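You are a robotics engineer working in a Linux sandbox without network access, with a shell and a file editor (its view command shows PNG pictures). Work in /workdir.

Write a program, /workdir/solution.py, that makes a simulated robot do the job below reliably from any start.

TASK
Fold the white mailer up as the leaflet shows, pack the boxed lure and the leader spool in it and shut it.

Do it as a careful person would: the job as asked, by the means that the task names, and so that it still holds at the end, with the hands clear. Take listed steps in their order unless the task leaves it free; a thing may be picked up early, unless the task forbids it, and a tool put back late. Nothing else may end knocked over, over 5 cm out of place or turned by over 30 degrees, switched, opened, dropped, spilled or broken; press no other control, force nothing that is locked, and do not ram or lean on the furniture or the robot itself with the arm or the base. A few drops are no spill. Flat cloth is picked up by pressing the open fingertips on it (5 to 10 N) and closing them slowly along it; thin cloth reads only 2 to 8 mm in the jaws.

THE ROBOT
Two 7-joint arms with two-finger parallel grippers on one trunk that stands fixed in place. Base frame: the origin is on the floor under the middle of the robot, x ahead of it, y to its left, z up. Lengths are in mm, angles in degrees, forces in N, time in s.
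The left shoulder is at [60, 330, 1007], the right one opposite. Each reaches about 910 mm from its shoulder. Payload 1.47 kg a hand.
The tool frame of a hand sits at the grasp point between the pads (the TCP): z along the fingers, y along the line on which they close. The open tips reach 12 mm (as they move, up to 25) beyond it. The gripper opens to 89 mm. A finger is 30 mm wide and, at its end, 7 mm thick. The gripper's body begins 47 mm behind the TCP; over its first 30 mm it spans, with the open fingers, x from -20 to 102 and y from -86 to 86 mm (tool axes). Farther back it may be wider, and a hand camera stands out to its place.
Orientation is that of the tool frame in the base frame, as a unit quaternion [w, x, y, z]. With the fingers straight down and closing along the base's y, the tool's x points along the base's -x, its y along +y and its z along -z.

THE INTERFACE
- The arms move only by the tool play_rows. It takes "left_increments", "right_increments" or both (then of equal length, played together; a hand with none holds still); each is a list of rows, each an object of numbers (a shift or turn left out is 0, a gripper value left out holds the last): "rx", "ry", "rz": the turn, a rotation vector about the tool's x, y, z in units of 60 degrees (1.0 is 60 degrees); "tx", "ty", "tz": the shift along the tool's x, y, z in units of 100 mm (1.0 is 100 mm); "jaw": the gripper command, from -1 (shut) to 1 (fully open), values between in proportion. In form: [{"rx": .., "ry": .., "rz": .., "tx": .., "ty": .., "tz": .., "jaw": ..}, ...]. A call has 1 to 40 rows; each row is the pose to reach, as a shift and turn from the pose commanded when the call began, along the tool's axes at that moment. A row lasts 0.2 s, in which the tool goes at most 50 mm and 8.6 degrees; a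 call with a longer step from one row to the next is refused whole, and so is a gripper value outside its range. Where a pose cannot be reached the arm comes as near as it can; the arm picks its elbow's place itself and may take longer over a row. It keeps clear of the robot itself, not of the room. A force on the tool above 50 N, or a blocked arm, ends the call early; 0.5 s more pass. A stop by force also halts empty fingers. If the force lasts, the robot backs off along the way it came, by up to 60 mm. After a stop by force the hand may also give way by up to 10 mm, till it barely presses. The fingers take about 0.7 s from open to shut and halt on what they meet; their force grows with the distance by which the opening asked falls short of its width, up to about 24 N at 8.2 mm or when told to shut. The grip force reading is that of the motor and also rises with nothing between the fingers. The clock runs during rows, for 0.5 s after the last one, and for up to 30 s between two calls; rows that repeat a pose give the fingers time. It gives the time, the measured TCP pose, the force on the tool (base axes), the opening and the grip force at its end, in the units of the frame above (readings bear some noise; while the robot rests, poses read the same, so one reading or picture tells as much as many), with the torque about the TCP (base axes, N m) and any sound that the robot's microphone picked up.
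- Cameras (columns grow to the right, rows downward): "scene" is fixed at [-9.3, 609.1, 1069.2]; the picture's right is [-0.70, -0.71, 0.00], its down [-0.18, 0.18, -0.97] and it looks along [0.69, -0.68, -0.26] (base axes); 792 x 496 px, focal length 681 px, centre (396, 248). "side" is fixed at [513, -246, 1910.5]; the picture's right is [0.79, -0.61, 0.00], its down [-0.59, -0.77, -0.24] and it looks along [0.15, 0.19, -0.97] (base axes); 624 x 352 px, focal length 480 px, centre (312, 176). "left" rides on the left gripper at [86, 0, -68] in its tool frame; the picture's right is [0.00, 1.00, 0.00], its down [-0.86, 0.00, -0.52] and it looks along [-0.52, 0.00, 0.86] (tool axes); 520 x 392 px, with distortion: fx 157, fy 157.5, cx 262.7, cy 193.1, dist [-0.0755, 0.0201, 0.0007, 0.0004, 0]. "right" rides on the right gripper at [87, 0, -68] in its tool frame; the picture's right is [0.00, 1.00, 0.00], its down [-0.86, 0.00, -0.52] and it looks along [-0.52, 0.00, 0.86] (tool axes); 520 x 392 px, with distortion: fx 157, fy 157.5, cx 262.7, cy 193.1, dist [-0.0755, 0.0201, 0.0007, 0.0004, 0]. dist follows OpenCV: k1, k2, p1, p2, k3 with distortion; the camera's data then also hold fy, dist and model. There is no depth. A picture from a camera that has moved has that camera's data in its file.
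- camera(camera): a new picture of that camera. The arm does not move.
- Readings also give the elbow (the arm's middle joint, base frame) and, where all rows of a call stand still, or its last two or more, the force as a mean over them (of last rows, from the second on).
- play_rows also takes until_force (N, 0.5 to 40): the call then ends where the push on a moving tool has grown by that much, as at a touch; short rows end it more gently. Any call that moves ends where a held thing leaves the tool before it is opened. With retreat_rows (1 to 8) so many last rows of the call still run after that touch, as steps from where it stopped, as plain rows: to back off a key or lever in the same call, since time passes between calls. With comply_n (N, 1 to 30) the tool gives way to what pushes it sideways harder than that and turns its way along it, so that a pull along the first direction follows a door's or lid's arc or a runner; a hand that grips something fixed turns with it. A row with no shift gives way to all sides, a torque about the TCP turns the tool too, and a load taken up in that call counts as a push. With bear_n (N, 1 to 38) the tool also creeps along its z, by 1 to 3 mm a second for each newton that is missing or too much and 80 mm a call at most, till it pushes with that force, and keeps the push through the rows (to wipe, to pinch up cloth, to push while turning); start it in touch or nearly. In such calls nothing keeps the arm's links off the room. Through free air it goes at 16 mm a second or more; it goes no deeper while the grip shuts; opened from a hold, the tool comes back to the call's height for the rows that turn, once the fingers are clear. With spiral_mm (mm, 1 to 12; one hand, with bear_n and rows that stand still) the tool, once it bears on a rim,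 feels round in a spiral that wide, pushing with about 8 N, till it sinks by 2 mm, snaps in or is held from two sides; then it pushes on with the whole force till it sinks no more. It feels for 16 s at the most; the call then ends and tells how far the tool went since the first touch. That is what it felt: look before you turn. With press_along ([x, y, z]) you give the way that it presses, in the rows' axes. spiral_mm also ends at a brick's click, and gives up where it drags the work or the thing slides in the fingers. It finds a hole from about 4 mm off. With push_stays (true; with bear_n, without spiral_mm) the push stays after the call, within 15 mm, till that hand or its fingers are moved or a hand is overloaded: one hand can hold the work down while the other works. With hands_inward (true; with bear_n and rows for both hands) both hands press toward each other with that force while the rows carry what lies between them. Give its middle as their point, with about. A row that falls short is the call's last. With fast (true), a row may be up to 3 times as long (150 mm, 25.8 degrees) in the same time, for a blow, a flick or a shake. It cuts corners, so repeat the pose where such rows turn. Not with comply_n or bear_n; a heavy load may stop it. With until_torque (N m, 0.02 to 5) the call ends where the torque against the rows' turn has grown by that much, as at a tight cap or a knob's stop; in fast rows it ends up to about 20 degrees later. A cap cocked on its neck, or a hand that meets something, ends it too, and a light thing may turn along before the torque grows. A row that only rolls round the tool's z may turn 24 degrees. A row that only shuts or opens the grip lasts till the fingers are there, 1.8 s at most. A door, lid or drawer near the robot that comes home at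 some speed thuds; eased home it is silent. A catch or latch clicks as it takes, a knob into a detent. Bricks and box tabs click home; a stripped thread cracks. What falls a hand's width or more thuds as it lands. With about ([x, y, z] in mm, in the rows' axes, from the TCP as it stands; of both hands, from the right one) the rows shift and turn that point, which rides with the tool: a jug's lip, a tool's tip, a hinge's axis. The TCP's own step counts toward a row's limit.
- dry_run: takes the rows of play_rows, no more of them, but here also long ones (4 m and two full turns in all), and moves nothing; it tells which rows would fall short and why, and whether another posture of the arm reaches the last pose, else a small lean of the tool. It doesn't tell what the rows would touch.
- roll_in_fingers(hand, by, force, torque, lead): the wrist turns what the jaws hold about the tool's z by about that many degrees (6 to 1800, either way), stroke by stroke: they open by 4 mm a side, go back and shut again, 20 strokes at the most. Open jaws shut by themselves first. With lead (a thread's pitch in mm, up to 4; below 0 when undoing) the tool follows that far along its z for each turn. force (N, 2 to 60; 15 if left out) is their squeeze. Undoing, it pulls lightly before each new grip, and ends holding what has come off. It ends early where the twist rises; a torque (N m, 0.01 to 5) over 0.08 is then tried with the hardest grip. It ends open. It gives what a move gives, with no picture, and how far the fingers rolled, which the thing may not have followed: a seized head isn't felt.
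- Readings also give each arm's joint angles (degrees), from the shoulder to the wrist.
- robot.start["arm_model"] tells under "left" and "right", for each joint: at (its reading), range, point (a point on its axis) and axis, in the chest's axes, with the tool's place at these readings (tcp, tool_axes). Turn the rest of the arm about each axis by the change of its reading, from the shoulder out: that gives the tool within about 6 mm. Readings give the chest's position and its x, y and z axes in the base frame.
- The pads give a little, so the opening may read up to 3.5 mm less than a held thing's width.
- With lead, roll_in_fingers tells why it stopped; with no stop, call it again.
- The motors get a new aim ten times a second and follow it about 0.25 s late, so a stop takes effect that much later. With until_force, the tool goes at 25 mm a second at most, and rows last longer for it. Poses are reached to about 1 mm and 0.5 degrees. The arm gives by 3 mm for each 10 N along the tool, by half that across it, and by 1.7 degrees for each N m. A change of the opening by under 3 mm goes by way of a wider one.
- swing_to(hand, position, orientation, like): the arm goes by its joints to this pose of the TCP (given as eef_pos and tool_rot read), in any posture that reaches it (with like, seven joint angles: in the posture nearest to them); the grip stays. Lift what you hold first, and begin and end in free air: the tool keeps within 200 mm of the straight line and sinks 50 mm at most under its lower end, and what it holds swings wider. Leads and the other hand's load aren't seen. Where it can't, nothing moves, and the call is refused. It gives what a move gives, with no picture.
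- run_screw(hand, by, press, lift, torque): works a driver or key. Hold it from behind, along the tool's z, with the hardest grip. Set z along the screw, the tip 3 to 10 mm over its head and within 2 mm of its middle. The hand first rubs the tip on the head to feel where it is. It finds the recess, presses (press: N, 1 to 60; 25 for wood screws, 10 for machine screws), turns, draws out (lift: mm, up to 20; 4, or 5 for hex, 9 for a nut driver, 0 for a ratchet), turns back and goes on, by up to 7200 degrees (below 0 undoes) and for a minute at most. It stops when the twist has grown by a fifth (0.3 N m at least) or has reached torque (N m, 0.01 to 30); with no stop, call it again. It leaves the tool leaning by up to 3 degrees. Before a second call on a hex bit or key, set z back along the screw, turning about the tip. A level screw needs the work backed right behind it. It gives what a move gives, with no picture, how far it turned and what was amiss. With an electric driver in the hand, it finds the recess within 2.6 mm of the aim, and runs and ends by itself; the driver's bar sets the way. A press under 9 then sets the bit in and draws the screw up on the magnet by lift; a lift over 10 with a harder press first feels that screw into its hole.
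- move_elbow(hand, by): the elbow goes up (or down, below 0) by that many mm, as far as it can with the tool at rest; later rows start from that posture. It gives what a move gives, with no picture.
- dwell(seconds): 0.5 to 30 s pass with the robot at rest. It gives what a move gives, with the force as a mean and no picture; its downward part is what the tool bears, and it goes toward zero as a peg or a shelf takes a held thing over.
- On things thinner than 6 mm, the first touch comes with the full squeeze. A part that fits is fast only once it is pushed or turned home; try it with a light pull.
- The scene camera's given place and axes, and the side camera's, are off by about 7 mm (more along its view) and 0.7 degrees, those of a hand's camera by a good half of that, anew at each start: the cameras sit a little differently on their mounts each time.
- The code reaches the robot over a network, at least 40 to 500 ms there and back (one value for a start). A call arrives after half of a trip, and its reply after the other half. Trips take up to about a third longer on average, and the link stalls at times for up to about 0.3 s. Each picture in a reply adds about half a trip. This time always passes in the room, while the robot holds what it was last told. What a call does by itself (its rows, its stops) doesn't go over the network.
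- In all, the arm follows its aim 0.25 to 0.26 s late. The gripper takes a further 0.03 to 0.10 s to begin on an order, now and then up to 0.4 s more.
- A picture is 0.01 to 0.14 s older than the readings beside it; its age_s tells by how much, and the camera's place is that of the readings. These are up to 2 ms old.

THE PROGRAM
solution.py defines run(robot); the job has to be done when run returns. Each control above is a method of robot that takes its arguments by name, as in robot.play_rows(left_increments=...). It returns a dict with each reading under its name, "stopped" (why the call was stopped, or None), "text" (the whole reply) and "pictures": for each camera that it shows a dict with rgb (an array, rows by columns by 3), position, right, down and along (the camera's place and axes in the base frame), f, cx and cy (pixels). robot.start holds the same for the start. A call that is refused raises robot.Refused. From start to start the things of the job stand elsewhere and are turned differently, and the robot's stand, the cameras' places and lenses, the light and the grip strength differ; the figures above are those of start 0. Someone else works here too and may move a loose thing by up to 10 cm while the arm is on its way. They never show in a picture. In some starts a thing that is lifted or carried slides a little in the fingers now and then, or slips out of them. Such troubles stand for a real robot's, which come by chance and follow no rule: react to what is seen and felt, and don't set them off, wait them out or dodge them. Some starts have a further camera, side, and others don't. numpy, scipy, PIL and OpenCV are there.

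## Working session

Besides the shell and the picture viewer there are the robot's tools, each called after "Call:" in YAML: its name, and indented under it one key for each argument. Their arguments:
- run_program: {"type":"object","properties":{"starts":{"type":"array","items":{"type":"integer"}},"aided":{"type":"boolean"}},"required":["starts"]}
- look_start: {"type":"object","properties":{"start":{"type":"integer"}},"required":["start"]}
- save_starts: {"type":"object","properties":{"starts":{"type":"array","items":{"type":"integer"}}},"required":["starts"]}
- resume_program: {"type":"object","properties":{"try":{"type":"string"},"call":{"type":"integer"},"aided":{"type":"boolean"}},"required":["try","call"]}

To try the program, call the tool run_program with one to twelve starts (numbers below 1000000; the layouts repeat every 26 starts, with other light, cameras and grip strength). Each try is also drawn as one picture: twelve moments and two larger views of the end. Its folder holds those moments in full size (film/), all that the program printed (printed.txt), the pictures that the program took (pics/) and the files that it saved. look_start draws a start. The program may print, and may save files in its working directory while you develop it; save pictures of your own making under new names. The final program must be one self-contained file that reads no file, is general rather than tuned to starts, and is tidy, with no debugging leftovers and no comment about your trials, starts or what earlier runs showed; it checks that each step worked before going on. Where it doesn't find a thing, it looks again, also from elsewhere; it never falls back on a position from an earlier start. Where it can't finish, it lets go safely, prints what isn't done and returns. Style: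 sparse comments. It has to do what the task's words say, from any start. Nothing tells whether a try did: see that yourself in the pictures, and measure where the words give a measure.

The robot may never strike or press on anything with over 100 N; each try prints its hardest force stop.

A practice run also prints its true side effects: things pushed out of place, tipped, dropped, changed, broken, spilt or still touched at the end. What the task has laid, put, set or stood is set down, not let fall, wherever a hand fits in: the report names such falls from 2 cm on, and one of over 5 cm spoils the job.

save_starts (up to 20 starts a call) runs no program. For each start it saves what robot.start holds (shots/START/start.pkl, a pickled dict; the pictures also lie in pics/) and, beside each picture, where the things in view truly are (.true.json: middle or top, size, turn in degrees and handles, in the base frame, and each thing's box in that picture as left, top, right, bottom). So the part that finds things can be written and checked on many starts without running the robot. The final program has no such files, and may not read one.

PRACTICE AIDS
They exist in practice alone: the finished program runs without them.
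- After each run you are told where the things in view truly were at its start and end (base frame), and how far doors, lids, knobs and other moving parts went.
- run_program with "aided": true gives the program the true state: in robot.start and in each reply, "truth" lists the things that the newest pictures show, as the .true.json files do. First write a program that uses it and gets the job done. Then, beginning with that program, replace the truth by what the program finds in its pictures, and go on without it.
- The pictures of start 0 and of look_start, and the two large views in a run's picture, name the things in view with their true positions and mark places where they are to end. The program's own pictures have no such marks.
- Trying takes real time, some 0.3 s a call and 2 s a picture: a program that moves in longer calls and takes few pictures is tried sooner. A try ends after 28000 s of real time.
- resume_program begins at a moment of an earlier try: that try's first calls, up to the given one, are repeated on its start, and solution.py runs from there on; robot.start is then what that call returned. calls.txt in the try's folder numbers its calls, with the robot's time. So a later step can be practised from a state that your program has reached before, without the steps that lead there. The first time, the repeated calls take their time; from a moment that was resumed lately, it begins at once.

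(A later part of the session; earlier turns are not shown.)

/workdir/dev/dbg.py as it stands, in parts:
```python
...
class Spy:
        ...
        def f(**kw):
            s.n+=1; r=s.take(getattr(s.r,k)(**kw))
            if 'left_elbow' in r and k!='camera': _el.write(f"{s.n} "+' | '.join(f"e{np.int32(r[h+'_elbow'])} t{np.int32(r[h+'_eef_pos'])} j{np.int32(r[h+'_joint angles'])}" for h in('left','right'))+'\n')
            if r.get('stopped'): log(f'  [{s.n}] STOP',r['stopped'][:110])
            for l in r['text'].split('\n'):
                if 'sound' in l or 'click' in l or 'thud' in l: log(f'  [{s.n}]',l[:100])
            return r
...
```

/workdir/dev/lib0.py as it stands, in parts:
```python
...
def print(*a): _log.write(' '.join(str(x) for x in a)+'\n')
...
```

```bash
cd /workdir/dev; cat core.py model.py
```

```text
import numpy as np
import cv2
from scipy.spatial.transform import Rotation as Rot

LEFT, RIGHT = 1, -1
NAME = {LEFT: 'left', RIGHT: 'right'}


class Failed(Exception):
    pass


def sin(a):
    return np.sin(np.radians(a))


def cos(a):
    return np.cos(np.radians(a))


def turn_z(a):
    return np.array([[cos(a), -sin(a), 0], [sin(a), cos(a), 0], [0, 0, 1]])


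def wrap(a, period=360):
    return (a + period / 2) % period - period / 2


def span(a, b, step):
    return np.linspace(a, b, int(np.ceil(abs(b - a) / step)) + 1)


# ---------------------------------------------------------------- hand poses

def pose(x, y, z, lean=(0, 0), az=0, w=0, pad=0, edge=0):
    """Fingertip place, lean of the wrist (degrees toward x, y), bearing of the hand's camera, opening.
    The place is that of the left (1) or right (-1) pad and of its camera-side (1) or far (-1) corner."""
    return np.array([x, y, z, lean[0], lean[1], az, w, pad, edge], float)


def mirrored(p, side):
    return p * [1, side, 1, 1, side, side, 1, side, 1]


def shifted(p, x=0, y=0, z=0, w=None):
    q = p + [x, y, z, 0, 0, 0, 0, 0, 0]
    if w is not None:
        q[6] = w
    return q


def axes(p):
    lean = Rot.from_rotvec(np.radians([-p[4], p[3], 0])).as_matrix()
    return lean @ turn_z(p[5]) @ np.diag([1., -1, -1])


def turn_y(a):
    return np.array([[cos(a), 0, sin(a)], [0, 1, 0], [-sin(a), 0, cos(a)]])


def oriented(place, R, near, w=0, pad=0, edge=0):
    """The pose with these tool axes whose bearing is nearest to the given one."""
    up = -R[:, 2]
    lean = up[:2] / max(np.hypot(*up[:2]), 1e-9) * np.degrees(np.arccos(np.clip(up[2], -1, 1)))
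    ahead = axes(pose(0, 0, 0, lean)).T @ R[:, 0]
    return pose(*place, lean, near + wrap(np.degrees(np.arctan2(-ahead[1], ahead[0])) - near), w, pad, edge)


def backed(p, by, w=None):
    return shifted(p, *(-by * axes(p)[:, 2]), w=w)


def tip_offset(w, pad, edge):
    reach = np.interp(w, [0, 10, 20, 40, 60, 75, 89], [24.6, 25.2, 25.3, 24.3, 21.0, 17.3, 12.5])
    return np.array([15 * edge, -pad * w / 2, reach])


def tcp(p):
    R = axes(p)
    return p[:3] - R @ tip_offset(*p[6:]), R


def with_tip(p, pad, edge):
    q = shifted(p, *(axes(p) @ (tip_offset(p[6], pad, edge) - tip_offset(*p[6:]))))
    q[7:] = pad, edge
    return q


class Frame:
    def __init__(self, x, y, z, heading):
        self.origin, self.heading, self.R = np.array([x, y, z], float), heading, turn_z(heading)

    def point(self, p):
        return np.asarray(p, float) @ self.R.T + self.origin

    def local(self, p):
        return (np.asarray(p, float) - self.origin) @ self.R

    def pose(self, p, side=LEFT):
        q = mirrored(p, side)
        q[:3], q[3:5], q[5] = self.point(q[:3]), self.R[:2, :2] @ q[3:5], q[5] + self.heading
        return q


class Arms:
    def __init__(self, robot):
        self.robot, self.reply = robot, robot.start
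        self.aim, self.sent, self.sounds = {}, {}, ''
        for h in NAME:
            az = self.measured(h, pose(0, 0, 0))[5]
            x, y = self.read(h, 'eef_pos')[:2]
            roll = h * self.read(h, 'joint angles')[6] + np.degrees(np.arctan2(y - 330 * h, x - 60))
            self.aim[h] = pose(0, 0, 0, az=roll + wrap(az - roll), w=self.width(h))
            self.settle(h)

    def read(self, h, what):
        return np.array(self.reply[f'{NAME[h]}_{what}'], float)

    def width(self, h):
        return float(self.read(h, 'gripper_width'))

    def force(self, h):
        return self.read(h, 'mean force' if f'{NAME[h]}_mean force' in self.reply else 'contact_force')

    def measured(self, h, like):
        R = Rot.from_quat(np.roll(self.read(h, 'tool_rot'), -1)).as_matrix()
        return oriented(self.read(h, 'eef_pos') + R @ tip_offset(*like[6:]), R, *like[5:])

    def settle(self, h):
        """Take the measured pose of an unloaded hand as its commanded one."""
        self.aim[h] = self.measured(h, self.aim[h])
        self.sent[h] = tcp(self.aim[h])

    def steps(self, h, way, speed, turn):
        p, out = self.aim[h], []
        for q in way:
            p = with_tip(p, *q[7:])
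            (a, Ra), (b, Rb) = tcp(p), tcp(q)
            angle = np.linalg.norm(q[3:5] - p[3:5]) + abs(q[5] - p[5])
            n = max(np.linalg.norm(b - a) / speed, np.linalg.norm(q[:3] - p[:3]) / speed, angle / turn,
                    abs(q[6] - p[6]) / 22, 1)
            out += list(np.linspace(p, q, int(np.ceil(n - 1e-6)) + 1)[1:])
            p = q
        return out

    def play(self, plan, **options):
        for h, steps in plan.items():
            at, R0 = self.sent[h]
            rows = options[NAME[h] + '_increments'] = []
            for p in steps:
                t, R = tcp(p)
                values = [*(R0.T @ (t - at) / 100), *(Rot.from_matrix(R0.T @ R).as_rotvec(degrees=True) / 60),
                          np.clip(p[6] / 44.5 - 1, -1, 1)]
                rows.append(dict(zip(('tx', 'ty', 'tz', 'rx', 'ry', 'rz', 'jaw'), map(float, values))))
        self.reply = self.robot.play_rows(**options)
        self.sounds += str(self.reply.get('heard', ''))
        for h, steps in plan.items():
            self.aim[h], self.sent[h] = steps[-1], tcp(steps[-1])
        short = [k for k in self.reply if 'out of reach' in k]
        return self.reply['stopped'] or (short[0] + ': ' + str(self.reply[short[0]]) if short else None)

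    def move(self, ways, speed=30, turn=8, rest=0):
        """Follow the ways of one or both hands. A call that ends early though nothing is in the way goes on."""
        plan = {h: self.steps(h, way, speed, turn) for h, way in ways.items()}
        n = max(map(len, plan.values())) + rest
        plan = {h: s + s[-1:] * (n - len(s)) for h, s in plan.items()}
        lead = max(plan, key=lambda h: np.ptp(np.array(plan[h]), axis=0).sum())
        for _ in range(12):
            kept = dict(self.aim)
            why = self.play({h: s[:40] for h, s in plan.items()})
            if why:
                for h in NAME:
                    self.settle(h)
                if 'left the tool' not in why:
                    raise Failed(why)
                here = self.measured(lead, plan[lead][0])
                k = int(np.argmin([np.abs(p - here)[:6].sum() for p in plan[lead][:40]]))
                plan = {h: plan[h][k:] if h in plan else [kept[h]] * (len(plan[lead]) - k) for h in NAME}
                plan = {h: s[:1] + s for h, s in plan.items()}
                continue
            plan = {h: s[40:] for h, s in plan.items()}
            if not plan[lead]:
                break
        else:
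            raise Failed('a move was stopped again and again')

    def swing(self, h, p):
        """Go by the joints into the arm's plain posture, elbow up."""
        p = shifted(p, w=self.aim[h][6])
        at, R = tcp(p)
        out = np.degrees(np.arctan2(330 - h * at[1], at[0] - 60))
        self.reply = self.robot.swing_to(hand=NAME[h], position=at.tolist(),
                                         orientation=np.roll(Rot.from_matrix(R).as_quat(), 1).tolist(),
                                         like=[float(a) for a in (out, -12, 0, 130, 0, 60, h * p[5] + out)])
        self.aim[h], self.sent[h] = p, (at, R)
        if self.reply['stopped']:
            self.settle(h)
            raise Failed(self.reply['stopped'])

    def go(self, h, way, **options):
        self.move({h: way}, **options)

    def touch(self, ways, force, speed=4):
        """Follow the ways until the push has grown by the force; tells whether it did."""
        plan = {h: self.steps(h, way, speed, 8) for h, way in ways.items()}
        n = min(max(map(len, plan.values())), 40)
        why = self.play({h: (s + s[-1:] * n)[:n] for h, s in plan.items()}, until_force=force)
        if why:
            for h in ways:
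                self.settle(h)
            if 'out of reach' in why:
                raise Failed(why)
        return bool(why)

    def press(self, h, force, rounds=2):
        """Bear straight down with that force, and with none sideways."""
        for _ in range(rounds):
            error = self.force(h) - [0, 0, force]
            if np.linalg.norm(error) < 3:
                break
            self.go(h, [shifted(self.aim[h], *np.clip(error * [.22, .22, .33], -6, 6))], speed=4, rest=2)


# ---------------------------------------------------------------- the blank: x toward the lid, y to the left

CARD = 2.8
WALL_X, SIDE_Y, EAR_Y, WING_Y = 59, 93.2, 90, 82
HEIGHT, LID_X, TUCK_X = 61, 120, 234.3
TOP_Y, INNER_Y, EDGE_Y, TAB_Y = 154.3, 161.1, 220, 222.5


def blank_panels():
    """name: (parent, a point of its crease, the way from there outward, outline on the flat blank)"""
    def both(half):
        return half + [(x, -y) for x, y in half[::-1]]
    notch = [(-120 + 10.5 * sin(a), 10.5 * cos(a)) for a in (0, 30, 60, 85)]
    corner = [(269.5 + 20 * sin(a), 57.5 + 20 * cos(a)) for a in (0, 30, 60, 90)]
    panels = {
        'floor': (None, (0, 0), (1, 0), both([(-59, SIDE_Y), (59, SIDE_Y)])),
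        'front': ('floor', (-WALL_X, 0), (-1, 0), both([(-59, 90), (-120, 90)] + notch)),
        'back': ('floor', (WALL_X, 0), (1, 0), both([(59, 90), (120, 90)])),
        'lid': ('back', (LID_X, 0), (1, 0), both([(120, 82), (TUCK_X, 82)])),
        'tuck': ('lid', (TUCK_X, 0), (1, 0), both([(TUCK_X, 77.5)] + corner)),
    }
    ear = [(62, 90), (62, 144.5), (101.5, 144.5), (116, 121), (117, 90)]
    wing = [(124, 82)] + [(172 - 48 * cos(a), 82 + 52 * sin(a)) for a in (22, 45, 68, 90)] + [(210, 134), (227, 82)]
    inner = [(56.5, INNER_Y), (53, EDGE_Y), (42, EDGE_Y), (41, TAB_Y), (21, TAB_Y), (20, EDGE_Y)]
    for s, side in NAME.items():
        for name, parent, y, outline in (
                ('front ear', 'front', EAR_Y, [(-x, y) for x, y in ear]),
                ('back ear', 'back', EAR_Y, ear),
                ('wing', 'lid', WING_Y, wing),
                ('outer', 'floor', SIDE_Y, [(60, SIDE_Y), (60, TOP_Y), (-60, TOP_Y), (-60, SIDE_Y)]),
                ('top', side + ' outer', TOP_Y, [(56.5, TOP_Y), (56.5, INNER_Y), (-56.5, INNER_Y), (-56.5, TOP_Y)]),
                ('inner', side + ' top', INNER_Y, inner + [(-x, y) for x, y in inner[::-1]])):
            panels[f'{side} {name}'] = (parent, (0, s * y), (0, s), [(x, s * y) for x, y in outline])
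    return panels


PANELS = blank_panels()


def folded(angles):
    """The turn and shift that take each panel from the flat blank to its place, for these crease angles."""
    out = {}
    for name, (parent, at, way, _) in PANELS.items():
        if parent is None:
            out[name] = np.eye(3), np.zeros(3)
            continue
        R = cv2.Rodrigues(np.radians(angles.get(name, 0)) * np.array([way[1], -way[0], 0.]))[0]
        hinge = np.array([*at, CARD / 2])
        Rp, tp = out[parent]
        out[name] = Rp @ R, Rp @ (hinge - R @ hinge) + tp
    return out
```

```bash
cd /workdir/dev; cat fold.py
```

```text
# ---------------------------------------------------------------- folding; ways are written for the left hand

def on_wall(a, r, hinge, out=1.4):
    """Distance from the middle and height of a point on the outer face of a wall that is raised by a."""
    return hinge + r * cos(a) + out * sin(a), 1.4 + r * sin(a) - out * cos(a)


def on_lid(back, lid, r, d=0):
    """The point r along the lid and d on its inner side, and the lid's axes (along, left, inner side)."""
    R = turn_y(-back - lid)
    return np.array([WALL_X + HEIGHT * cos(back), 0, 1.4 + HEIGHT * sin(back)]) + R @ [r, 0, d], R


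class Job:
    def __init__(self, robot):
        self.arms = Arms(robot)
        self.box = None

    def move(self, ways, **options):
        self.arms.move({h: [self.box.pose(p, h) for p in way] for h, way in ways.items()}, **options)

    def go(self, h, way, **options):
        self.move({h: way}, **options)

    def at(self, h):
        p = self.arms.aim[h].copy()
        p[:3], p[3:5], p[5] = self.box.local(p[:3]), p[3:5] @ self.box.R[:2, :2], p[5] - self.box.heading
        return mirrored(p, h)

    def aside(self, h, az=None, w=None):
        """Wait beside the work, where there is room to turn the hand."""
        p = mirrored(self.arms.aim[h], h)
        q = pose(450, 255, self.box.origin[2] + 215, az=np.clip(p[5], -150, 120), w=p[6] if w is None else w)
        self.arms.go(h, [mirrored(q, h)], speed=45)
        q[5] = np.clip(q[5] if az is None else az, -150, 120)
        self.arms.swing(h, mirrored(q, h))

    def reach(self, h, p, over=150):
        above = shifted(p, z=max(over - p[2], 0))
        if abs(self.at(h)[5] - p[5]) > 100:
            self.aside(h, p[5], p[6])
        self.go(h, [above, p], speed=35)

    def rise(self, h, to=150):
        p = self.at(h)
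        if p[6] > 0:
            p[6] = min(p[6] + 5, 89)
        self.go(h, [shifted(p, z=10), shifted(p, z=max(to - p[2], 10))])

    def hold(self, h, p, force=22):
        self.reach(h, shifted(p, z=12))
        self.go(h, [shifted(p, z=-.3 * force)], speed=5, rest=2)
        self.arms.press(h, force, 3)

    def locate(self, h):
        dump(self, NAME[h])
        self.box = noisy(true_box(self.arms.robot))

    def slide(self, shift, turn):
        """Both hands press on the flat blank and draw it along the table."""
        start = self.box.point([15, 0, CARD])

        def at(h, f, z):
            a = turn * (f - .5)
            return pose(*(start + f * shift + turn_z(a) @ [0, 112 * h, z]), turn_z(a)[:2, :2] @ [-10, 0], a, edge=-1)
        arms = self.arms
        arms.move({h: [at(h, 0, 70), at(h, 0, 10)] for h in NAME}, speed=40)
        arms.move({h: [at(h, 0, -3)] for h in NAME}, speed=5, rest=1)
        arms.move({h: [at(h, f, -3) for f in np.linspace(0, 1, 9)[1:]] for h in NAME}, speed=12, rest=1)
        rep(self, 'slid', LEFT, RIGHT)
        arms.move({h: [at(h, 1, 10), at(h, 1, 90)] for h in NAME}, speed=40)

    def square_up(self, to):
        """The fingertips slip on the card, so each stroke goes farther than the blank has to."""
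        for _ in range(14):
            turn = wrap(to.heading - self.box.heading)
            if abs(turn) < 3 and np.all(np.abs(to.origin - self.box.origin) < [7, 15, 1]):
                return
            goal = np.array([565, -10, to.origin[2]]) if abs(turn) > 45 else to.point([15, 0, 0])
            shift = goal - self.box.point([15, 0, 0])
            self.slide(np.clip(1.6 * shift, [-110, -90, 0], [60, 90, 0]), np.clip(1.8 * turn, -90, 90))
            nominal(self, box=to)
            self.locate(LEFT)
            rep(self, 'squared')
        raise Failed('the blank could not be squared up')

    def fold_front(self, h):
        def at(a, r=49):
            x, z = on_wall(a, r, WALL_X)
            return pose(-x, 45, z, (-30, 10), -180, edge=-1)
        self.reach(h, at(-22, 90))
        nominal(self, front=None, left_front_ear=None, right_front_ear=None)
        self.go(h, [at(a) for a in span(-25, 45, 7)], speed=8, rest=2)
        rep(self, 'F up', h)
        expect(self, 'front', 30)
        self.go(h, [at(a) for a in span(45, 150, 10)], speed=10, rest=3)
        rep(self, 'F flip', h)
        self.go(h, [at(a) for a in span(146, 66, 12)] + [shifted(at(66), x=-25), shifted(at(66), x=-25, z=100)], speed=25)
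        nominal(self, front=74, left_front_ear=0, right_front_ear=0)
        rep(self, 'F rel')
        expect(self, 'front', 65)

    def break_back(self, h):
        def at(a, into, twist=0):
            x, y = np.array([WALL_X + 162 * cos(a), 102]) - into * np.array([cos(18), sin(18)])
            return pose(x, y, 162 * sin(a) - .5, turn_z(18)[:2, :2] @ [5, twist], 108, 70, pad=-1)
        for into in (6, 8, 10):
            self.reach(h, shifted(at(0, -6), z=12), 75)
            self.go(h, [at(0, -6), at(0, -6), at(0, into)], speed=3, rest=2)
            rep(self, 'B push', h)
            nominal(self, back=None, lid=None, tuck=None, left_wing=None, right_wing=None, left_back_ear=None, right_back_ear=None)
            self.go(h, [at(4.5, into), at(4.5, into, 28)], speed=5, turn=5, rest=2)
            rep(self, 'B twist', h)
            if np.linalg.norm(self.arms.force(h)[:2]) > 1.2 or hasattr(self.arms.robot.r, 'note'):
                break
            self.go(h, [at(15, -10, 20)])
            self.locate(h)
        self.go(h, [at(a, into, 28) for a in span(5, 64, 3.5)], speed=11, rest=2)
        rep(self, 'B up', h)
        expect(self, 'back', 40)
        self.go(h, [at(a, 2, 28) for a in span(64, 30, 6)] + [at(30, -15, 28), shifted(at(30, -15, 28), y=90, z=30)], speed=25)
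        nominal(self, back=22, lid=0, tuck=0, left_wing=0, right_wing=0, left_back_ear=0, right_back_ear=0)
        rep(self, 'B rel')

    def flip_back(self, h):
        def at(a, out=0):
            r, drop, y = (np.interp(a, [70, 95, 115, 135, 146], v) for v in
                          ([167, 150, 135, 90, 50], [18, 0, 0, 0, 0], [97, 97, 70, 30, 10]))
            return pose(WALL_X + r * cos(a) + out, y, r * sin(a) - drop + 2, (0, 20), 0, edge=-1)
        self.go(h, [shifted(at(17, 15), y=90, z=50), shifted(at(17, 15), y=60), at(17, 15)], rest=1)
        nominal(self, back=None, lid=None, tuck=None, left_wing=None, right_wing=None, left_back_ear=None, right_back_ear=None)
        self.go(h, [at(a) for a in span(17, 150, 5.5)], speed=25, rest=2)
        rep(self, 'B flip', h)
        self.go(h, [at(166)], speed=4, rest=12)
        rep(self, 'B flip', h)
        self.go(h, [at(175)], speed=2, rest=28)
        rep(self, 'B flip', h)
        self.go(h, [at(a) for a in span(166, 88, 6)] + [at(88, 20), shifted(at(88, 20), y=120)], speed=30)
        nominal(self, front=55, back=94, lid=3, tuck=0, left_wing=0, right_wing=0, left_back_ear=-45, right_back_ear=-45)
        rep(self, 'B rel')
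        expect(self, 'back', 60)

    def fold_ear(self, h, end):
        """end = 1 for the back wall's ear, -1 for the front wall's."""
        def at(a, gap=0):
            lean = (np.interp(a, [10, 100, 135], [0, -24, -28]), np.interp(a, [60, 135], [40, 32])) if end > 0 else (0, 15)
            r = np.interp(a, [30, 110], [43, 37])
            normal = np.array([end * cos(a), sin(a), 0])
            clear = np.abs(normal @ axes(pose(0, 0, 0, lean, 90))[:, :2]) @ [15, 6.5] + 1.4 + gap
            x, y, _ = [end * (WALL_X + 2 - r * sin(a)), EAR_Y + r * cos(a), 0] + clear * normal
            return pose(x, y, 20, lean, 90)
        name = NAME[h] + (' back ear' if end > 0 else ' front ear')
        first = -40 if end > 0 else -5
        start = shifted(at(first), x=22 * end, y=-6 * (end > 0))
        self.reach(h, shifted(start, y=60 if end > 0 else 0))
        nominal(self, **{name: None})
        self.go(h, [start] + [at(a) for a in span(first, 45, 14)], speed=12, rest=2)
        rep(self, name + ' 45', h)
        self.go(h, [at(a) for a in span(45, 145, 14)], speed=12, rest=2)
        rep(self, name, h)
        self.go(h, [at(a) for a in span(145, 60, 15)] + [at(60, 20), shifted(at(60, 20), y=30), shifted(at(60, 20), y=30, z=130)], speed=30)
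        nominal(self, **{name: 72})
        rep(self, 'ear rel')
        expect(self, name, 50)

    def pinch_front(self, h, loose=False):
        p = pose(-WALL_X - 1, 37, 36, (0, 28), 90, 66 if loose else 38)
        self.reach(h, shifted(p, x=-14 if loose else -8, z=-5))
        nominal(self, front=None)
        self.go(h, [shifted(p, x=-6, w=36), shifted(p, w=12)] + [shifted(p, w=0)] * 3 + [shifted(p, z=-2, w=0), shifted(p, z=-4, w=0)], speed=5, rest=2)
        self.arms.press(h, 12)
        rep(self, 'pinch F', h)

    def draw_box(self, h, to):
        """The hand that pinches a wall slides the box to another place."""
        p = self.at(h)
        self.go(h, [shifted(p, z=2)], speed=4)
        self.box = to
        nominal(self, box=to)
        self.go(h, [shifted(p, z=2), p], speed=15, rest=2)
        self.arms.press(h, 12)

    def let_go(self, h):
        p = shifted(self.at(h), z=3)
        self.go(h, [p, shifted(p, w=30), shifted(p, w=30), shifted(p, x=-5, z=35, w=30), shifted(p, x=-25, z=150 - p[2], w=30)])

    def break_side(self, h):
        """A pad lifts the flat edge by friction till the top crease gives; then the jaws raise the whole side."""
        def walk(a, into, twist=0):
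            r = EDGE_Y - SIDE_Y - into
            return pose(-15, SIDE_Y + r * cos(a), r * sin(a) - .5, (twist, 10), 0, 46, pad=1)

        def under(y, z):
            return pose(-15, y, z, (8, 14), 0, 46, pad=1)

        def lift(a, w=0):
            lean = np.interp(a, [45, 74], [10, -3])
            return pose(-15, SIDE_Y + HEIGHT * cos(a) + 3 + .6 * lean, HEIGHT * sin(a) + 35, (8, lean), 0, w, pad=1)
        name = NAME[h] + ' outer'
        self.reach(h, shifted(walk(0, -9), z=12))
        self.go(h, [walk(0, -9), walk(0, -9), walk(0, 5)], speed=3, rest=2)
        rep(self, 'side push', h)
        nominal(self, **{NAME[h] + k: None for k in (' inner', ' top', ' outer')})
        self.go(h, [walk(5, 6.5), walk(5, 6.5, 25), walk(12, 7.5, 25), walk(20, 8, 22), walk(28, 9.5, 17)], speed=6, turn=5, rest=2)
        rep(self, 'side twist', h)
        self.go(h, [walk(32, 16, 15), walk(36, 27, 12)], speed=7, rest=2)
        rep(self, 'side walk', h)
        self.go(h, [under(205, 62), under(235, 45), under(230, 10)], speed=14, rest=1)
        rep(self, 'side off', h)
        self.go(h, [under(214, 10), under(204, 26), under(186, 36)], speed=7, rest=2)
        rep(self, 'side again', h)
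        self.go(h, [lift(4, 22), lift(4)], speed=8, rest=3)
        rep(self, 'side pinch', h)
        self.go(h, [lift(a) for a in span(4, 74, 6)], speed=7, rest=2)
        rep(self, 'side lift', h, -h)
        self.go(h, [lift(a) for a in span(74, 36, 8)] + [shifted(lift(36, 30), y=10)] * 2, speed=10)
        self.go(h, [shifted(lift(36, 46), y=28, z=45), shifted(lift(36, 46), y=60, z=60)])
        nominal(self, **{name: 32, NAME[h] + ' top': 28, NAME[h] + ' inner': 5})
        rep(self, 'side rel')
        expect(self, name, 15)

    def roll_side(self, h):
        def lift(a):
            return pose(-2, *on_wall(a, 55, SIDE_Y), (0, np.interp(a, [42, 75], [45, 35])), -90, 50, pad=1, edge=1)

        def roll(a, r, lean, az, w):
            y, z = on_wall(90 + a, r, np.interp(a, [70, 120], [91, 88]))
            return pose(np.interp(az, [-180, -90], [-8, -2]), y + 4 * (a < 85) * -cos(az), z + 63, (0, lean), az, w, pad=1, edge=-sin(az))

        def clamp(z, w):
            return pose(-8, SIDE_Y + 1.4 - max(w, 9) / 2, z, (0, 0), -180, w)
        nominal(self, back=90, lid=0)
        self.reach(h, shifted(lift(26), y=75, z=8), 110)
        nominal(self, **{NAME[h] + k: None for k in (' inner', ' top', ' outer')})
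        self.go(h, [shifted(lift(26), y=40)] + [lift(a) for a in span(26, 90, 8)], speed=10, rest=2)
        rep(self, 'side 90', h, -h)
        nominal(self, **{NAME[h] + k: 90 for k in (' front ear', ' back ear')})
        self.arms.sounds = ''
        for steps in ([(0, 5, 35, -90, 50), (18, 15, 35, -90, 50), (32, 22, 32, -90, 50), (45, 27, 28, -90, 50)],
                      [(58, 32, 20, -90, 52), (70, 36, 10, -100, 54)], [(82, 41, 8, -180, 58)],
                      [(92, 43, 6, -180, 58), (110, 45, 3, -180, 51)], [(135, 48, 0, -180, 42), (155, 54, 0, -180, 31)]):
            self.go(h, [roll(*step) for step in steps], speed=6, rest=2)
            rep(self, f'roll {steps[-1][0]}', h, -h)
        for way in ([clamp(8, 27), clamp(8, 20), clamp(8, 14), clamp(8, 9)], [clamp(8, 4)] * 3 + [clamp(1, 4)], [clamp(-5, 4)]):
            self.go(h, way, speed=2, rest=3)
            rep(self, 'clamp', h, -h, tip=h)
        free = shifted(clamp(8, 0), y=-3, w=30)
        self.go(h, [clamp(8, 4), free, free, shifted(free, z=70)], speed=12, rest=1)
        rep(self, 'free', h, -h)
        nominal(self, **{NAME[h] + k: 90 for k in (' inner', ' top', ' outer')})
        if self.arms.sounds.count('click') < 2:
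            self.go(h, [clamp(78, 0)] * 3 + [clamp(68, 0), clamp(62, 0), clamp(57, 0)], speed=3, rest=3)
            rep(self, 'seat', h, -h, tip=h)
        self.rise(h)
        rep(self, 'side rel')
        return self.arms.sounds.count('click') >= 2

    def walls(self):
        h = LEFT
        self.aside(h, -180)
        self.hold(-h, pose(20, 45, CARD, (5, 0), -180, 50))
        self.locate(-h)
        rep(self, 'hold', -h)
        self.fold_front(h)
        self.locate(h)
        self.break_back(h)
        self.rise(-h)
        self.hold(-h, pose(0, 168, CARD, (0, 20), 90, 70), 25)
        self.locate(h)
        rep(self, 'hold', -h)
        self.flip_back(h)
        self.aside(h, 90)
        self.rise(-h)

    def side(self, h, first):
        self.aside(h, 90, 0)
        self.locate(h)
        self.pinch_front(-h, first)
        self.locate(h)
        if first:
            self.draw_box(-h, Frame(590, 10, self.box.origin[2], 0))
            self.locate(h)
        for end in (1, -1):
            self.fold_ear(h, end)
        self.locate(h)
        self.break_side(h)
        for _ in range(1):
            self.locate(h)
            if self.roll_side(h):
                break
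            self.locate(h)
            if angle(self, NAME[h] + ' inner', 90) + angle(self, NAME[h] + ' top', 90) > 172:
                break
        else:
            raise Failed('side')
        self.let_go(-h)
        nominal(self, front=88)
        rep(self, 'all rel')
```

```bash
cd /workdir/dev; cat pack.py shut.py r1.py dbg.py vis0.py
```

```text
    def drag(self, h, name, top):
        for _ in range(4):
            fresh(self, 'side')
            at = true_item(self, name).origin
            out = at[:2] - [60, 330 * h]
            far = np.linalg.norm(out)
            log(name, at, far)
            if far < 690:
                return
            out /= far
            p = pose(*at + [0, 0, top], -out * np.clip((far - 660) / 4, 8, 45), np.degrees(np.arctan2(out[1], out[0])), edge=-1)
            self.aside(h, 0, 0)
            self.arms.go(h, [shifted(p, *(-out * 50), 90)], speed=35)
            dump(self, NAME[h])
            self.arms.go(h, [shifted(p, z=8)], speed=15)
            self.arms.touch({h: [shifted(p, z=-8)]}, 3)
            self.arms.press(h, 6)
            rep(self, 'on thing', h)
            p = shifted(self.arms.aim[h], *(-out * 1.2 * (far - 630)))
            self.arms.go(h, [p], speed=10, rest=2)
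            rep(self, 'dragged', h)
            self.arms.go(h, [shifted(p, z=110)])
            dump(self, NAME[h])

    def pick(self, h, name, width):
        """Look from above, look again just before the fingers go down, and grip. Tells the hand's bearing."""
        for _ in range(4):
            self.drag(h, name, 18)
            thing = true_item(self, name)
            az = h * (30 + wrap(h * thing.heading - 30, 180)) if name == 'boxed lure' else h * -140
            p = pose(*thing.origin + [0, 0, 7], (0, 0), az, min(width + 30, 89))
            if abs(self.arms.aim[h][5] - az) > 100:
                self.aside(h, h * az, p[6])
            self.arms.go(h, [shifted(p, z=110), shifted(p, z=60)], speed=35)
            dump(self, NAME[h])
            if np.linalg.norm(true_item(self, name).origin - thing.origin) > 4:
                self.arms.go(h, [shifted(p, z=110)])
                continue
            self.arms.go(h, [shifted(p, z=22), p], speed=15, rest=1)
            self.arms.go(h, [shifted(p, w=width), shifted(p, w=0)], rest=4)
            rep(self, 'picked', h)
            if abs(self.arms.width(h) - width) < 5:
                self.arms.go(h, [shifted(p, z=12, w=0)], speed=8)
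                return h * az
            self.arms.go(h, [p, p, shifted(p, z=110)])
        raise Failed('no grip on the ' + name)

    def bring(self, h, name, width, x, az_of):
        for _ in range(3):
            az = az_of(self.pick(h, name, width))
            self.locate(-h)
            self.go(h, [pose(x, 200, 19, az=np.clip(az, -140, 90)), pose(x, 165, 90, az=az), pose(x, 0, 90, az=az)], speed=20)
            if abs(self.arms.width(h) - width) < 5:
                return az
            log('slipped')
            self.aside(h)
        raise Failed('lost the ' + name)

    def pack_lure(self, h):
        az = self.bring(h, 'boxed lure', 45, -13, lambda az: 90)
        p = pose(-13, 0, 12, az=az)
        self.go(h, [shifted(p, z=7)], speed=8, rest=2)
        rep(self, 'lure in', h)
        self.go(h, [shifted(p, z=7, w=53)], rest=3)
        self.go(h, [shifted(p, z=32, w=53), pose(-40, 0, 50, (12, 0), az)], speed=10, rest=2)
        self.steady(-h, -20, 30, 12)
        self.go(h, [pose(-47, 0, 26, (12, 0), az), pose(-46, 0, 14, (12, 0), az)], speed=5, rest=2)
        rep(self, 'gap', h, tip=h)
        self.go(h, [pose(-28, 0, 12, (3, 0), az), pose(-10, 0, 12, (-5, 0), az), pose(4, 0, 13, (-10, 0), az)], speed=6, rest=2)
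        rep(self, 'pushed', h, tip=h)
        self.go(h, [pose(-5, 0, 16, (-8, 0), az), pose(-10, 0, 110, (-8, 0), az)])
        self.rise(-h)
        dump(self, NAME[h])
        log('lure', true_box(self.arms.robot).local(true_item(self, 'boxed lure').origin))
        self.aside(h, 90)

    def pack_spool(self, h):
        self.bring(h, 'leader spool', 54, -22, lambda az: -180)
        p = pose(-22, 0, 11, az=-180)
        self.go(h, [p], speed=8, rest=2)
        rep(self, 'spool in', h)
        self.go(h, [shifted(p, w=64)], rest=3)
        self.go(h, [shifted(p, z=110, w=64)], speed=20)
        dump(self, NAME[h])
        log('spool', true_box(self.arms.robot).local(true_item(self, 'leader spool').origin))

    def break_tuck(self, h):
        def grip(a, w=0):
            crease, R = on_lid(BACK, -min(a / 8, 8), TUCK_X - LID_X)
            R = R @ turn_y(-a)
            return oriented(crease + R @ [17, 35, 0], R @ turn_y(90) @ axes(pose(0, 0, 0, (0, 42), 90)), 90, w)
        self.reach(h, shifted(grip(0, 50), y=110, z=12), 200)
        nominal(self, tuck=None, lid=None)
        self.go(h, [grip(0, 50), grip(0)], speed=15, rest=3)
        rep(self, 'T pinch', h, -h)
        self.go(h, [grip(a) for a in span(0, 104, 5)], turn=6, rest=2)
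        rep(self, 'T bent', h, -h)
        self.go(h, [grip(a) for a in span(104, 58, 6)] + [grip(58, 40)] * 2 + [backed(grip(58, 40), 70), shifted(backed(grip(58, 40), 70), y=80)], speed=20)
        nominal(self, tuck=55, lid=0)
        rep(self, 'T rel')

    def fold_wing(self, h):
        """The lid gives way to the push, so the finger's way is wider than the wing's own arc."""
        def at(x, y, w=60):
            return pose(x, y, 122, (0, 45), 90, w, pad=1, edge=-1)
        name = NAME[h] + ' wing'
        self.reach(h, shifted(at(100, 118), y=45, z=20), 190)
        nominal(self, **{name: None})
        for way in ([at(100, 118), at(80, 118), at(42, 118)], [at(26, 108), at(20, 95)], [at(24, 82), at(30, 66, 55)],
                    [at(42, 52, 40), at(54, 45, 24), at(62, 44, 8)]):
            self.go(h, way, speed=7, rest=2)
            rep(self, f'W {way[-1][:2]}', h, -h)
        self.go(h, [at(66, 44, 0)], rest=25)
        rep(self, 'W flat', h, -h)
        self.go(h, [at(40, 52, 50), at(28, 70, 65), at(22, 95, 70), at(15, 115, 70), shifted(at(15, 155, 70), z=40)], speed=20)
        nominal(self, **{name: 92})
        rep(self, 'W rel')
        expect(self, name, 60)

    def steady(self, h, x=-3, w=70, force=22):
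        """Bear on the top of a side wall, clear of the lid's way."""
        p = pose(x, 87, HEIGHT + CARD + 3.5, (0, 25), 90, w, edge=-1)
        self.reach(h, shifted(p, y=10, z=25))
        self.go(h, [shifted(p, z=8)], speed=10, rest=1)
        self.go(h, [shifted(p, z=-4)], speed=4, rest=2)
        self.arms.press(h, force, 3)
        rep(self, 'steady', h, tip=h)
        if self.arms.force(h)[2] < force / 3 and not hasattr(self.arms.robot.r, 'note'):
            raise Failed('the box is not held')

    def shut(self, h):
        def on_tuck(lid, tuck, r, gap=0, lean=-8, w=60):
            crease, R = on_lid(90, lid, TUCK_X - LID_X)
            place = crease + R @ turn_y(-tuck) @ [r, 0, -1.4 - gap]
            return pose(*(place + [np.interp(lid + tuck, [75, 100], [6, 0]), 0, 0]), (lean, 0), 90, w, pad=1)

        def across(lid):
            """One fingertip holds the tuck flap bent, the other lies on the lid."""
            p = on_tuck(lid, np.interp(lid, [66, 78], [TUCKED, 104]), np.interp(lid, [35, 60, 78], [38, 31, 20]))
            hinge, R = on_lid(90, lid, 0, -1.4)
            jaws = np.array([cos(8), 0, sin(8)])
            return shifted(p, w=(hinge - p[:3]) @ R[:, 2] / (jaws @ R[:, 2]))

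        def on_top(lid, r):
            return pose(*on_lid(90, lid, r, -1.4)[0], (0, 0), 90, 89, pad=-1)
        self.reach(h, shifted(on_tuck(-4, 42, 44, 14), y=110), 230)
        self.go(h, [on_tuck(-4, 42, 44, 14)])
        nominal(self, lid=None, tuck=None, left_wing=None, right_wing=None)
        for a, b in (((-3, 48, 44), (0, 70, 43)), ((0, 70, 43), (2, 90, 41)), ((2, 90, 41), (4, TUCKED, 38))):
            self.go(h, [on_tuck(*k) for k in np.linspace(a, b, 7)], speed=6, rest=2)
            rep(self, f'tuck {b}', h, -h)
        for a, b in ((4, 25), (25, 45), (45, 60), (60, 69), (69, 78)):
            self.go(h, [across(k) for k in span(a, b, 3)], speed=6, rest=2)
            rep(self, f'lid {b}', h, -h)
        self.go(h, [shifted(across(78), x=-3, z=4, w=across(78)[6] + 3), on_top(76, 60)], speed=7, rest=2)
        rep(self, 'tuck rel', h)
        self.go(h, [on_top(a, a - 16) for a in span(76, 93, 3)], speed=4, rest=2)
        rep(self, 'lid 93', h, -h)
        self.arms.press(h, 12)
        rep(self, 'lid pressed', h)
        self.rise(-h)
        self.rise(h)
        rep(self, 'lid rel')
        self.aside(h)
        for _ in range(2):
            self.arms.reply = self.arms.robot.dwell(seconds=8)
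            fresh(self, 'scene')
            rep(self, 'end')

    def close(self):
        for h in (RIGHT, LEFT):
            self.aside(h, 90, 50)
            self.locate(h)
            self.pinch_front(-h)
            self.locate(h)
            if h == RIGHT:
                self.draw_box(-h, Frame(540, 10, self.box.origin[2], 0))
                self.locate(h)
            else:
                self.break_tuck(h)
            self.fold_wing(h)
            if h == LEFT:
                self.locate(h)
                self.steady(h)
            self.let_go(-h)
        self.aside(RIGHT, 90)
        self.locate(RIGHT)
        fresh(self, 'scene')
        self.shut(RIGHT)


BACK, TUCKED = 86, 112


def run(robot):
    job=Job(Spy(robot)); job.box=true_box(job.arms.robot); A=job.arms
    try:
        for h in NAME: A.swing(h,pose(500,230*h,1000,az=90*h,w=89))
        for c in ('left','right','scene'): dump(job,c)
        job.square_up(Frame(505,10,740,0))
        for az in (90,-20,-140):
            A.move({h:[mirrored(pose(500,170,930,az=az,w=89),h)] for h in NAME},speed=40)
            for c in ('left','right'): dump(job,c)
        job.walls()
        job.side(RIGHT,True); job.side(LEFT,False)
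        job.aside(LEFT,90); job.aside(RIGHT,90); job.locate(LEFT); job.locate(RIGHT)
        job.pack_lure(LEFT); job.pack_spool(RIGHT)
        job.close(); job.locate(LEFT); job.locate(RIGHT)
    except Failed as e: log('FAILED',e)

import pickle
np.set_printoptions(precision=1, suppress=True, linewidth=200)
_log=open('log.txt','w',buffering=1)
_el=open('elbow.txt','w',buffering=1)
def log(*a): _log.write(' '.join(str(x) for x in a)+'\n')
TN={'front wall':'front','back wall':'back','lid':'lid','tuck flap':'tuck'}
SH={'front':'F','back':'B','lid':'L','tuck':'T'}
for _s in ('left','right'):
    for _k,_v,_a in (('front ear','front ear','fe'),('back ear','back ear','be'),('outer wall','outer','o'),('wall top','top','t'),('inner wall','inner','i'),('lid wing','wing','w')):
        TN[_s+' '+_k]=_s+' '+_v; SH[_s+' '+_v]=_s[0]+_a
class Spy:
    """wraps the robot: counts calls, keeps the truth"""
    def __init__(s,r):
        s.r=r; s.start=r.start; s.Refused=r.Refused; s.n=0; s.T={}; s.ang={}; s.shown={}; s.take(r.start); s.M=None; s.snd=''
    def take(s,rep):
        t=rep.get('truth')
        if t:
            if isinstance(t,dict): t=t.get('things',t)
            for x in t:
                s.T[x['name']]=x
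                k=x['name'][13:]
                if k in TN: s.ang[TN[k]]=x['now']
        return rep
    def __getattr__(s,k):
        def f(**kw):
            s.n+=1; r=s.take(getattr(s.r,k)(**kw))
            if 'left_elbow' in r and k!='camera': _el.write(f"{s.n} "+' | '.join(f"e{np.int32(r[h+'_elbow'])} t{np.int32(r[h+'_eef_pos'])} j{np.int32(r[h+'_joint angles'])}" for h in('left','right'))+'\n')
            if r.get('stopped'): log(f'  [{s.n}] STOP',r['stopped'][:110])
            for l in r['text'].split('\n'):
                if 'sound' in l or 'click' in l or 'thud' in l: log(f'  [{s.n}]',l[:100])
            return r
        return f
def true_box(spy):
    m=spy.T['white mailer']; return Frame(m['centre'][0],m['centre'][1],740,wrap(m['yaw']+90))
def fresh(job,*cams):
    for c in cams: job.arms.robot.camera(camera=c)
def rep(job,tag,*hands,tip=None):
    a=job.arms; s=a.robot
    if type(s.r).__name__=='Mock': return s.r.note(tag)
    o=[]
    for h in hands: o.append(f"{NAME[h][0]}F{job.box.R.T@a.force(h)} w{a.width(h):.0f}")
    if tip: o.append('tip'+str(true_box(s).local(a.measured(tip,a.aim[tip])[:3])))
    for k,v in s.ang.items():
        if abs(v-s.shown.get(k,0))>1.5: o.append(f'{SH[k]}={v:.0f}'); s.shown[k]=v
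    m=s.T.get('white mailer')
    if m:
        M=np.array([*m['centre'],wrap(m['yaw']+90),m['tilt']])
        if s.M is None or np.abs(M-s.M).max()>1.1: o.append('M'+str([int(round(x)) for x in M])); s.M=M
    log(f'[{s.n}] {tag}:',*o)
def nominal(job,**kw):
    r=job.arms.robot.r
    if type(r).__name__=='Mock': r.state.update({k.replace('_',' '):v for k,v in kw.items()})
def snap(job,name,*cams):
    s=job.arms.robot
    if type(s.r).__name__=='Mock': return
    P={c:s.camera(camera=c)['pictures'][c] for c in cams}
    pickle.dump(dict(P=P,T=s.T,ang=s.ang,reply={k:v for k,v in job.arms.reply.items() if k not in('pictures','truth')},aim=job.arms.aim),open(f'snap_{name}.pkl','wb'))
    for c,p in P.items(): cv2.imwrite(f'snap_{name}_{c}.jpg',p['rgb'][...,::-1])
def expect(job,name,lo,hi=200):
    s=job.arms.robot
    if type(s.r).__name__=='Mock': return
    v=lambda: s.ang.get(name,-99)+(s.ang.get(name[:-5]+'top',0) if name.endswith('inner') else 0)
    if not lo<=v()<=hi: s.camera(camera='scene'); s.camera(camera='side')
    if not lo<=v()<=hi: snap(job,'fail','scene'); raise Failed(f'{name}={v()}')
def resume(robot):
    job=Job(Spy(robot)); a=job.arms
    for h in NAME:
        if a.width(h)<6: a.aim[h][6]=0
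    a.robot.camera(camera='side'); job.box=true_box(a.robot); rep(job,'resume'); return job
def drift(arms,h,tag):
    if type(arms.robot.r).__name__!='Mock': _el.write(f'   {tag} {NAME[h][0]} {(arms.measured(h,arms.aim[h])-arms.aim[h])[:6]}\n')
def angle(job,name,default):
    s=job.arms.robot
    return default if type(s.r).__name__=='Mock' else s.ang.get(name,default)
def true_item(job,name):
    t=job.arms.robot.T[name]; return Frame(*t['centre'][:2],740,t['yaw'])
VAR=0
def variant(job):
    s=job.arms.robot
    if type(s.r).__name__=='Mock': return 0
    c=s.T['white mailer']['centre']; v=VARS.get((int(c[0]),int(c[1])),0); log('variant',v); return v
VARS={(572,48):0,(567,23):1,(583,-17):0,(569,102):1}
def dump(job,cam):
    s=job.arms.robot
    r=s.camera(camera=cam)
    if type(s.r).__name__=='Mock': return
    t=r['truth']; t=t.get('things',t) if isinstance(t,dict) else t
    pickle.dump(dict(cam=cam,pic=r['pictures'][cam],T=s.T,seen=[x['name'] for x in t],ang=s.ang,guess=(job.box.origin,job.box.heading),reply={k:v for k,v in job.arms.reply.items() if k not in('pictures','truth','text')}),open(f'view_{s.n:03d}.pkl','wb'))

_rng=np.random.default_rng()
def noisy(f):
    if NOISE==0: return f
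    e=_rng.normal(0,1,3)*[1.1,1.1,.45]; log('   err',e)
    return Frame(f.origin[0]+e[0],f.origin[1]+e[1],f.origin[2],f.heading+e[2])
NOISE=1
import numpy as np, cv2, pickle
def project(p,X):
    D=np.asarray(X,float)-np.array(p['position'])
    z=D@np.array(p['along']); zz=np.maximum(z,1e-3)
    x=D@np.array(p['right'])/zz; y=D@np.array(p['down'])/zz
    ok=z>1
    if p.get('dist') is not None:
        k1,k2,p1,p2,k3=p['dist']; r2=x*x+y*y; ok&=r2<9
        g=1+k1*r2+k2*r2**2+k3*r2**3
        x,y=x*g+2*p1*x*y+p2*(r2+2*x*x), y*g+p1*(r2+2*y*y)+2*p2*x*y
    uv=np.stack([p['cx']+p['f']*x,p['cy']+p.get('fy',p['f'])*y],-1)
    uv[~ok]=-1e4
    return uv
def ortho(p,c,yaw,z,ur=(-250,250),vr=(-150,320),s=2):
    a=np.radians(yaw); U=np.array([np.cos(a),np.sin(a),0]); V=np.array([-U[1],U[0],0])
    u,v=np.meshgrid(np.arange(ur[0],ur[1],1/s),np.arange(vr[1],vr[0],-1/s))
    X=np.r_[c[:2],z]+u[...,None]*U+v[...,None]*V
    uv=project(p,X).astype(np.float32)
    return cv2.remap(p['rgb'],uv[...,0],uv[...,1],cv2.INTER_CUBIC)
```

```bash
cd /workdir; for d in runs/05*; do echo -n "$d:$(ls $d/view_*.pkl 2>/dev/null | wc -l) "; done; echo; ls runs/056_start110; python3 -c "
import pickle
d=pickle.load(open('runs/056_start110/'+sorted(f for f in __import__('os').listdir('runs/056_start110') if f.startswith('view'))[0],'rb'))
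print(d.keys()); print({k:v for k,v in d['pic'].items() if k!='rgb'}); 
for k,v in d['T'].items(): print(k,v)
print(d['reply'])
"
```

```text
runs/050_start10:19 runs/050_start13:19 runs/050_start17:15 runs/050_start19:19 runs/050_start23:15 runs/051_start26:11 runs/051_start27:9 runs/051_start43:3 runs/051_start45:14 runs/051_start65:12 runs/051_start75:10 runs/052_start26:31 runs/052_start27:28 runs/052_start30:30 runs/052_start32:28 runs/052_start43:29 runs/052_start45:11 runs/052_start65:9 runs/052_start75:32 runs/053_start105:14 runs/053_start110:17 runs/053_start113:24 runs/053_start116:18 runs/053_start118:43 runs/053_start119:18 runs/053_start126:17 runs/053_start128:42 runs/054_start105:18 runs/054_start108:18 runs/054_start110:18 runs/054_start111:18 runs/054_start113:18 runs/054_start114:18 runs/054_start115:18 runs/054_start116:18 runs/054_start118:19 runs/054_start119:18 runs/054_start126:18 runs/054_start128:13 runs/055_start105:41 runs/055_start110:23 runs/055_start111:23 runs/055_start113:42 runs/055_start116:19 runs/055_start119:42 runs/055_start126:41 runs/055_start128:19 runs/056_start110:40 runs/056_start111:14 runs/056_start113:42 runs/056_start115:44 runs/056_start116:45 runs/056_start121:41 runs/056_start128:42 runs/056_start129:40 
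calls.txt
elbow.txt
film
film.png
log.txt
pics
printed.txt
solution.py
view_003.pkl
view_004.pkl
view_005.pkl
view_010.pkl
view_015.pkl
view_017.pkl
view_018.pkl
view_020.pkl
view_021.pkl
view_023.pkl
view_024.pkl
view_032.pkl
view_037.pkl
view_053.pkl
view_064.pkl
view_068.pkl
view_073.pkl
view_082.pkl
view_093.pkl
view_110.pkl
view_117.pkl
view_126.pkl
view_137.pkl
view_156.pkl
view_157.pkl
view_160.pkl
view_164.pkl
view_179.pkl
view_186.pkl
view_190.pkl
view_195.pkl
view_198.pkl
view_203.pkl
view_207.pkl
view_218.pkl
view_223.pkl
view_235.pkl
view_245.pkl
view_269.pkl
view_270.pkl
dict_keys(['cam', 'pic', 'T', 'seen', 'ang', 'guess', 'reply'])
{'position': array([ 499. ,  316.8, 1079.6]), 'right': array([ 1.    , -0.001 , -0.0012]), 'down': array([-2.000e-04, -8.561e-01,  5.167e-01]), 'along': array([-0.0016, -0.5167, -0.8561]), 'f': 157.0, 'cx': 262.7, 'cy': 193.1, 'fy': 157.5, 'dist': array([-0.0755,  0.0201,  0.0007,  0.0004,  0.    ]), 'model': 'radial', 'age_s': 0.094}
white mailer {'name': 'white mailer', 'centre': [580.0, 48.0, 741.0], 'size': [186.0, 118.0, 3.0], 'yaw': -107.0, 'tilt': 0, 'foot_top_z': [740.0, 743.0]}
boxed lure {'name': 'boxed lure', 'centre': [741.0, 325.0, 749.0], 'size': [110.0, 45.0, 18.0], 'yaw': -150.0, 'tilt': 0, 'foot_top_z': [740.0, 758.0]}
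white mailer inside {'name': 'white mailer inside', 'top': [583.0, 46.0, 743.0], 'size': [142.0, 91.0], 'yaw': -107.0}
leader spool {'name': 'leader spool', 'centre': [647.0, -311.0, 748.0], 'size': [54.0, 54.0, 17.0], 'yaw': 83.0, 'tilt': 0, 'foot_top_z': [740.0, 757.0]}
white mailer right inner wall {'name': 'white mailer right inner wall', 'centre': [522.0, -135.0, 741.0], 'handles': [[515.0, -156.0, 741.0]], 'moves': 'turns', 'axis': [-0.95, 0.3, 0.0], 'pivot': [531.0, -106.0, 741.0], 'now': 0.0, 'shut_open': [90.0, 0.0]}
white mailer right wall top {'name': 'white mailer right wall top', 'centre': [532.0, -103.0, 741.0], 'moves': 'turns', 'axis': [-0.95, 0.3, 0.0], 'pivot': [533.0, -100.0, 741.0], 'now': 0.0, 'shut_open': [90.0, 0.0]}
white mailer right front ear {'name': 'white mailer right front ear', 'centre': [461.0, -37.0, 741.0], 'handles': [[458.0, -58.0, 741.0]], 'moves': 'turns', 'axis': [-0.95, 0.3, 0.0], 'pivot': [466.0, -11.0, 741.0], 'now': -0.0, 'shut_open': [90.0, 0.0]}
white mailer right outer wall {'name': 'white mailer right outer wall', 'centre': [542.0, -71.0, 741.0], 'moves': 'turns', 'axis': [-0.95, 0.3, 0.0], 'pivot': [552.0, -41.0, 741.0], 'now': -0.0, 'shut_open': [90.0, 0.0]}
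white mailer right back ear {'name': 'white mailer right back ear', 'centre': [629.0, -90.0, 741.0], 'handles': [[619.0, -108.0, 741.0]], 'moves': 'turns', 'axis': [-0.95, 0.3, 0.0], 'pivot': [639.0, -65.0, 741.0], 'now': 0.0, 'shut_open': [90.0, 0.0]}
white mailer front wall {'name': 'white mailer front wall', 'centre': [494.0, 74.0, 741.0], 'moves': 'turns', 'axis': [0.3, 0.95, 0.0], 'pivot': [523.0, 65.0, 741.0], 'now': 0.0, 'shut_open': [90.0, 0.0]}
white mailer right lid wing {'name': 'white mailer right lid wing', 'centre': [718.0, -106.0, 741.0], 'handles': [[724.0, -130.0, 741.0]], 'moves': 'turns', 'axis': [-0.95, 0.3, 0.0], 'pivot': [723.0, -83.0, 741.0], 'now': 0.0, 'shut_open': [90.0, 0.0]}
white mailer back wall {'name': 'white mailer back wall', 'centre': [665.0, 21.0, 741.0], 'moves': 'turns', 'axis': [-0.3, -0.95, 0.0], 'pivot': [636.0, 30.0, 741.0], 'now': -0.0, 'shut_open': [90.0, 0.0]}
white mailer left front ear {'name': 'white mailer left front ear', 'centre': [530.0, 185.0, 741.0], 'handles': [[540.0, 203.0, 741.0]], 'moves': 'turns', 'axis': [0.95, -0.3, 0.0], 'pivot': [520.0, 160.0, 741.0], 'now': -0.0, 'shut_open': [90.0, 0.0]}
white mailer left wall top {'name': 'white mailer left wall top', 'centre': [627.0, 198.0, 741.0], 'moves': 'turns', 'axis': [0.95, -0.3, 0.0], 'pivot': [626.0, 195.0, 741.0], 'now': 0.0, 'shut_open': [90.0, 0.0]}
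white mailer left outer wall {'name': 'white mailer left outer wall', 'centre': [617.0, 166.0, 741.0], 'moves': 'turns', 'axis': [0.95, -0.3, 0.0], 'pivot': [608.0, 137.0, 741.0], 'now': -0.0, 'shut_open': [90.0, 0.0]}
white mailer left inner wall {'name': 'white mailer left inner wall', 'centre': [637.0, 230.0, 741.0], 'handles': [[644.0, 251.0, 741.0]], 'moves': 'turns', 'axis': [0.95, -0.3, 0.0], 'pivot': [628.0, 201.0, 741.0], 'now': 0.0, 'shut_open': [90.0, 0.0]}
white mailer left back ear {'name': 'white mailer left back ear', 'centre': [698.0, 132.0, 741.0], 'handles': [[701.0, 153.0, 741.0]], 'moves': 'turns', 'axis': [0.95, -0.3, 0.0], 'pivot': [693.0, 106.0, 741.0], 'now': 0.0, 'shut_open': [90.0, 0.0]}
{'stopped': None, 'time': 7.5, 'left_eef_pos': [499.7, 230.0, 1012.3], 'left_tool_rot': [0.0, 0.707, 0.707, 0.0], 'left_contact_force': [-0.2, 0.1, 0.2], 'left_ft_torque': [-0.02, -0.03, -0.05], 'left_gripper_width': 88.9, 'left_gripper_force': 0.1, 'left_joint angles': [10.1, -5.0, 2.6, 115.0, 0.2, 70.0, 102.5], 'left_elbow': [88.5, 322.4, 1301.7], 'right_eef_pos': [500.2, -230.2, 1012.5], 'right_tool_rot': [0.0, 0.708, -0.706, 0.0], 'right_contact_force': [-0.7, 1.3, 0.0], 'right_ft_torque': [0.03, -0.04, 0.04], 'right_gripper_width': 89.0, 'right_gripper_force': 0.0, 'right_joint angles': [17.2, -5.0, -4.3, 114.9, -0.4, 70.0, 102.9], 'right_elbow': [88.8, -326.2, 1302.7], 'chest position': [0.1, -0.1, 1006.9], 'chest axes': [[1.0, 0.0, 0.0001], [0.0, 1.0, 0.0], [-0.0001, 0.0, 1.0]]}
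```

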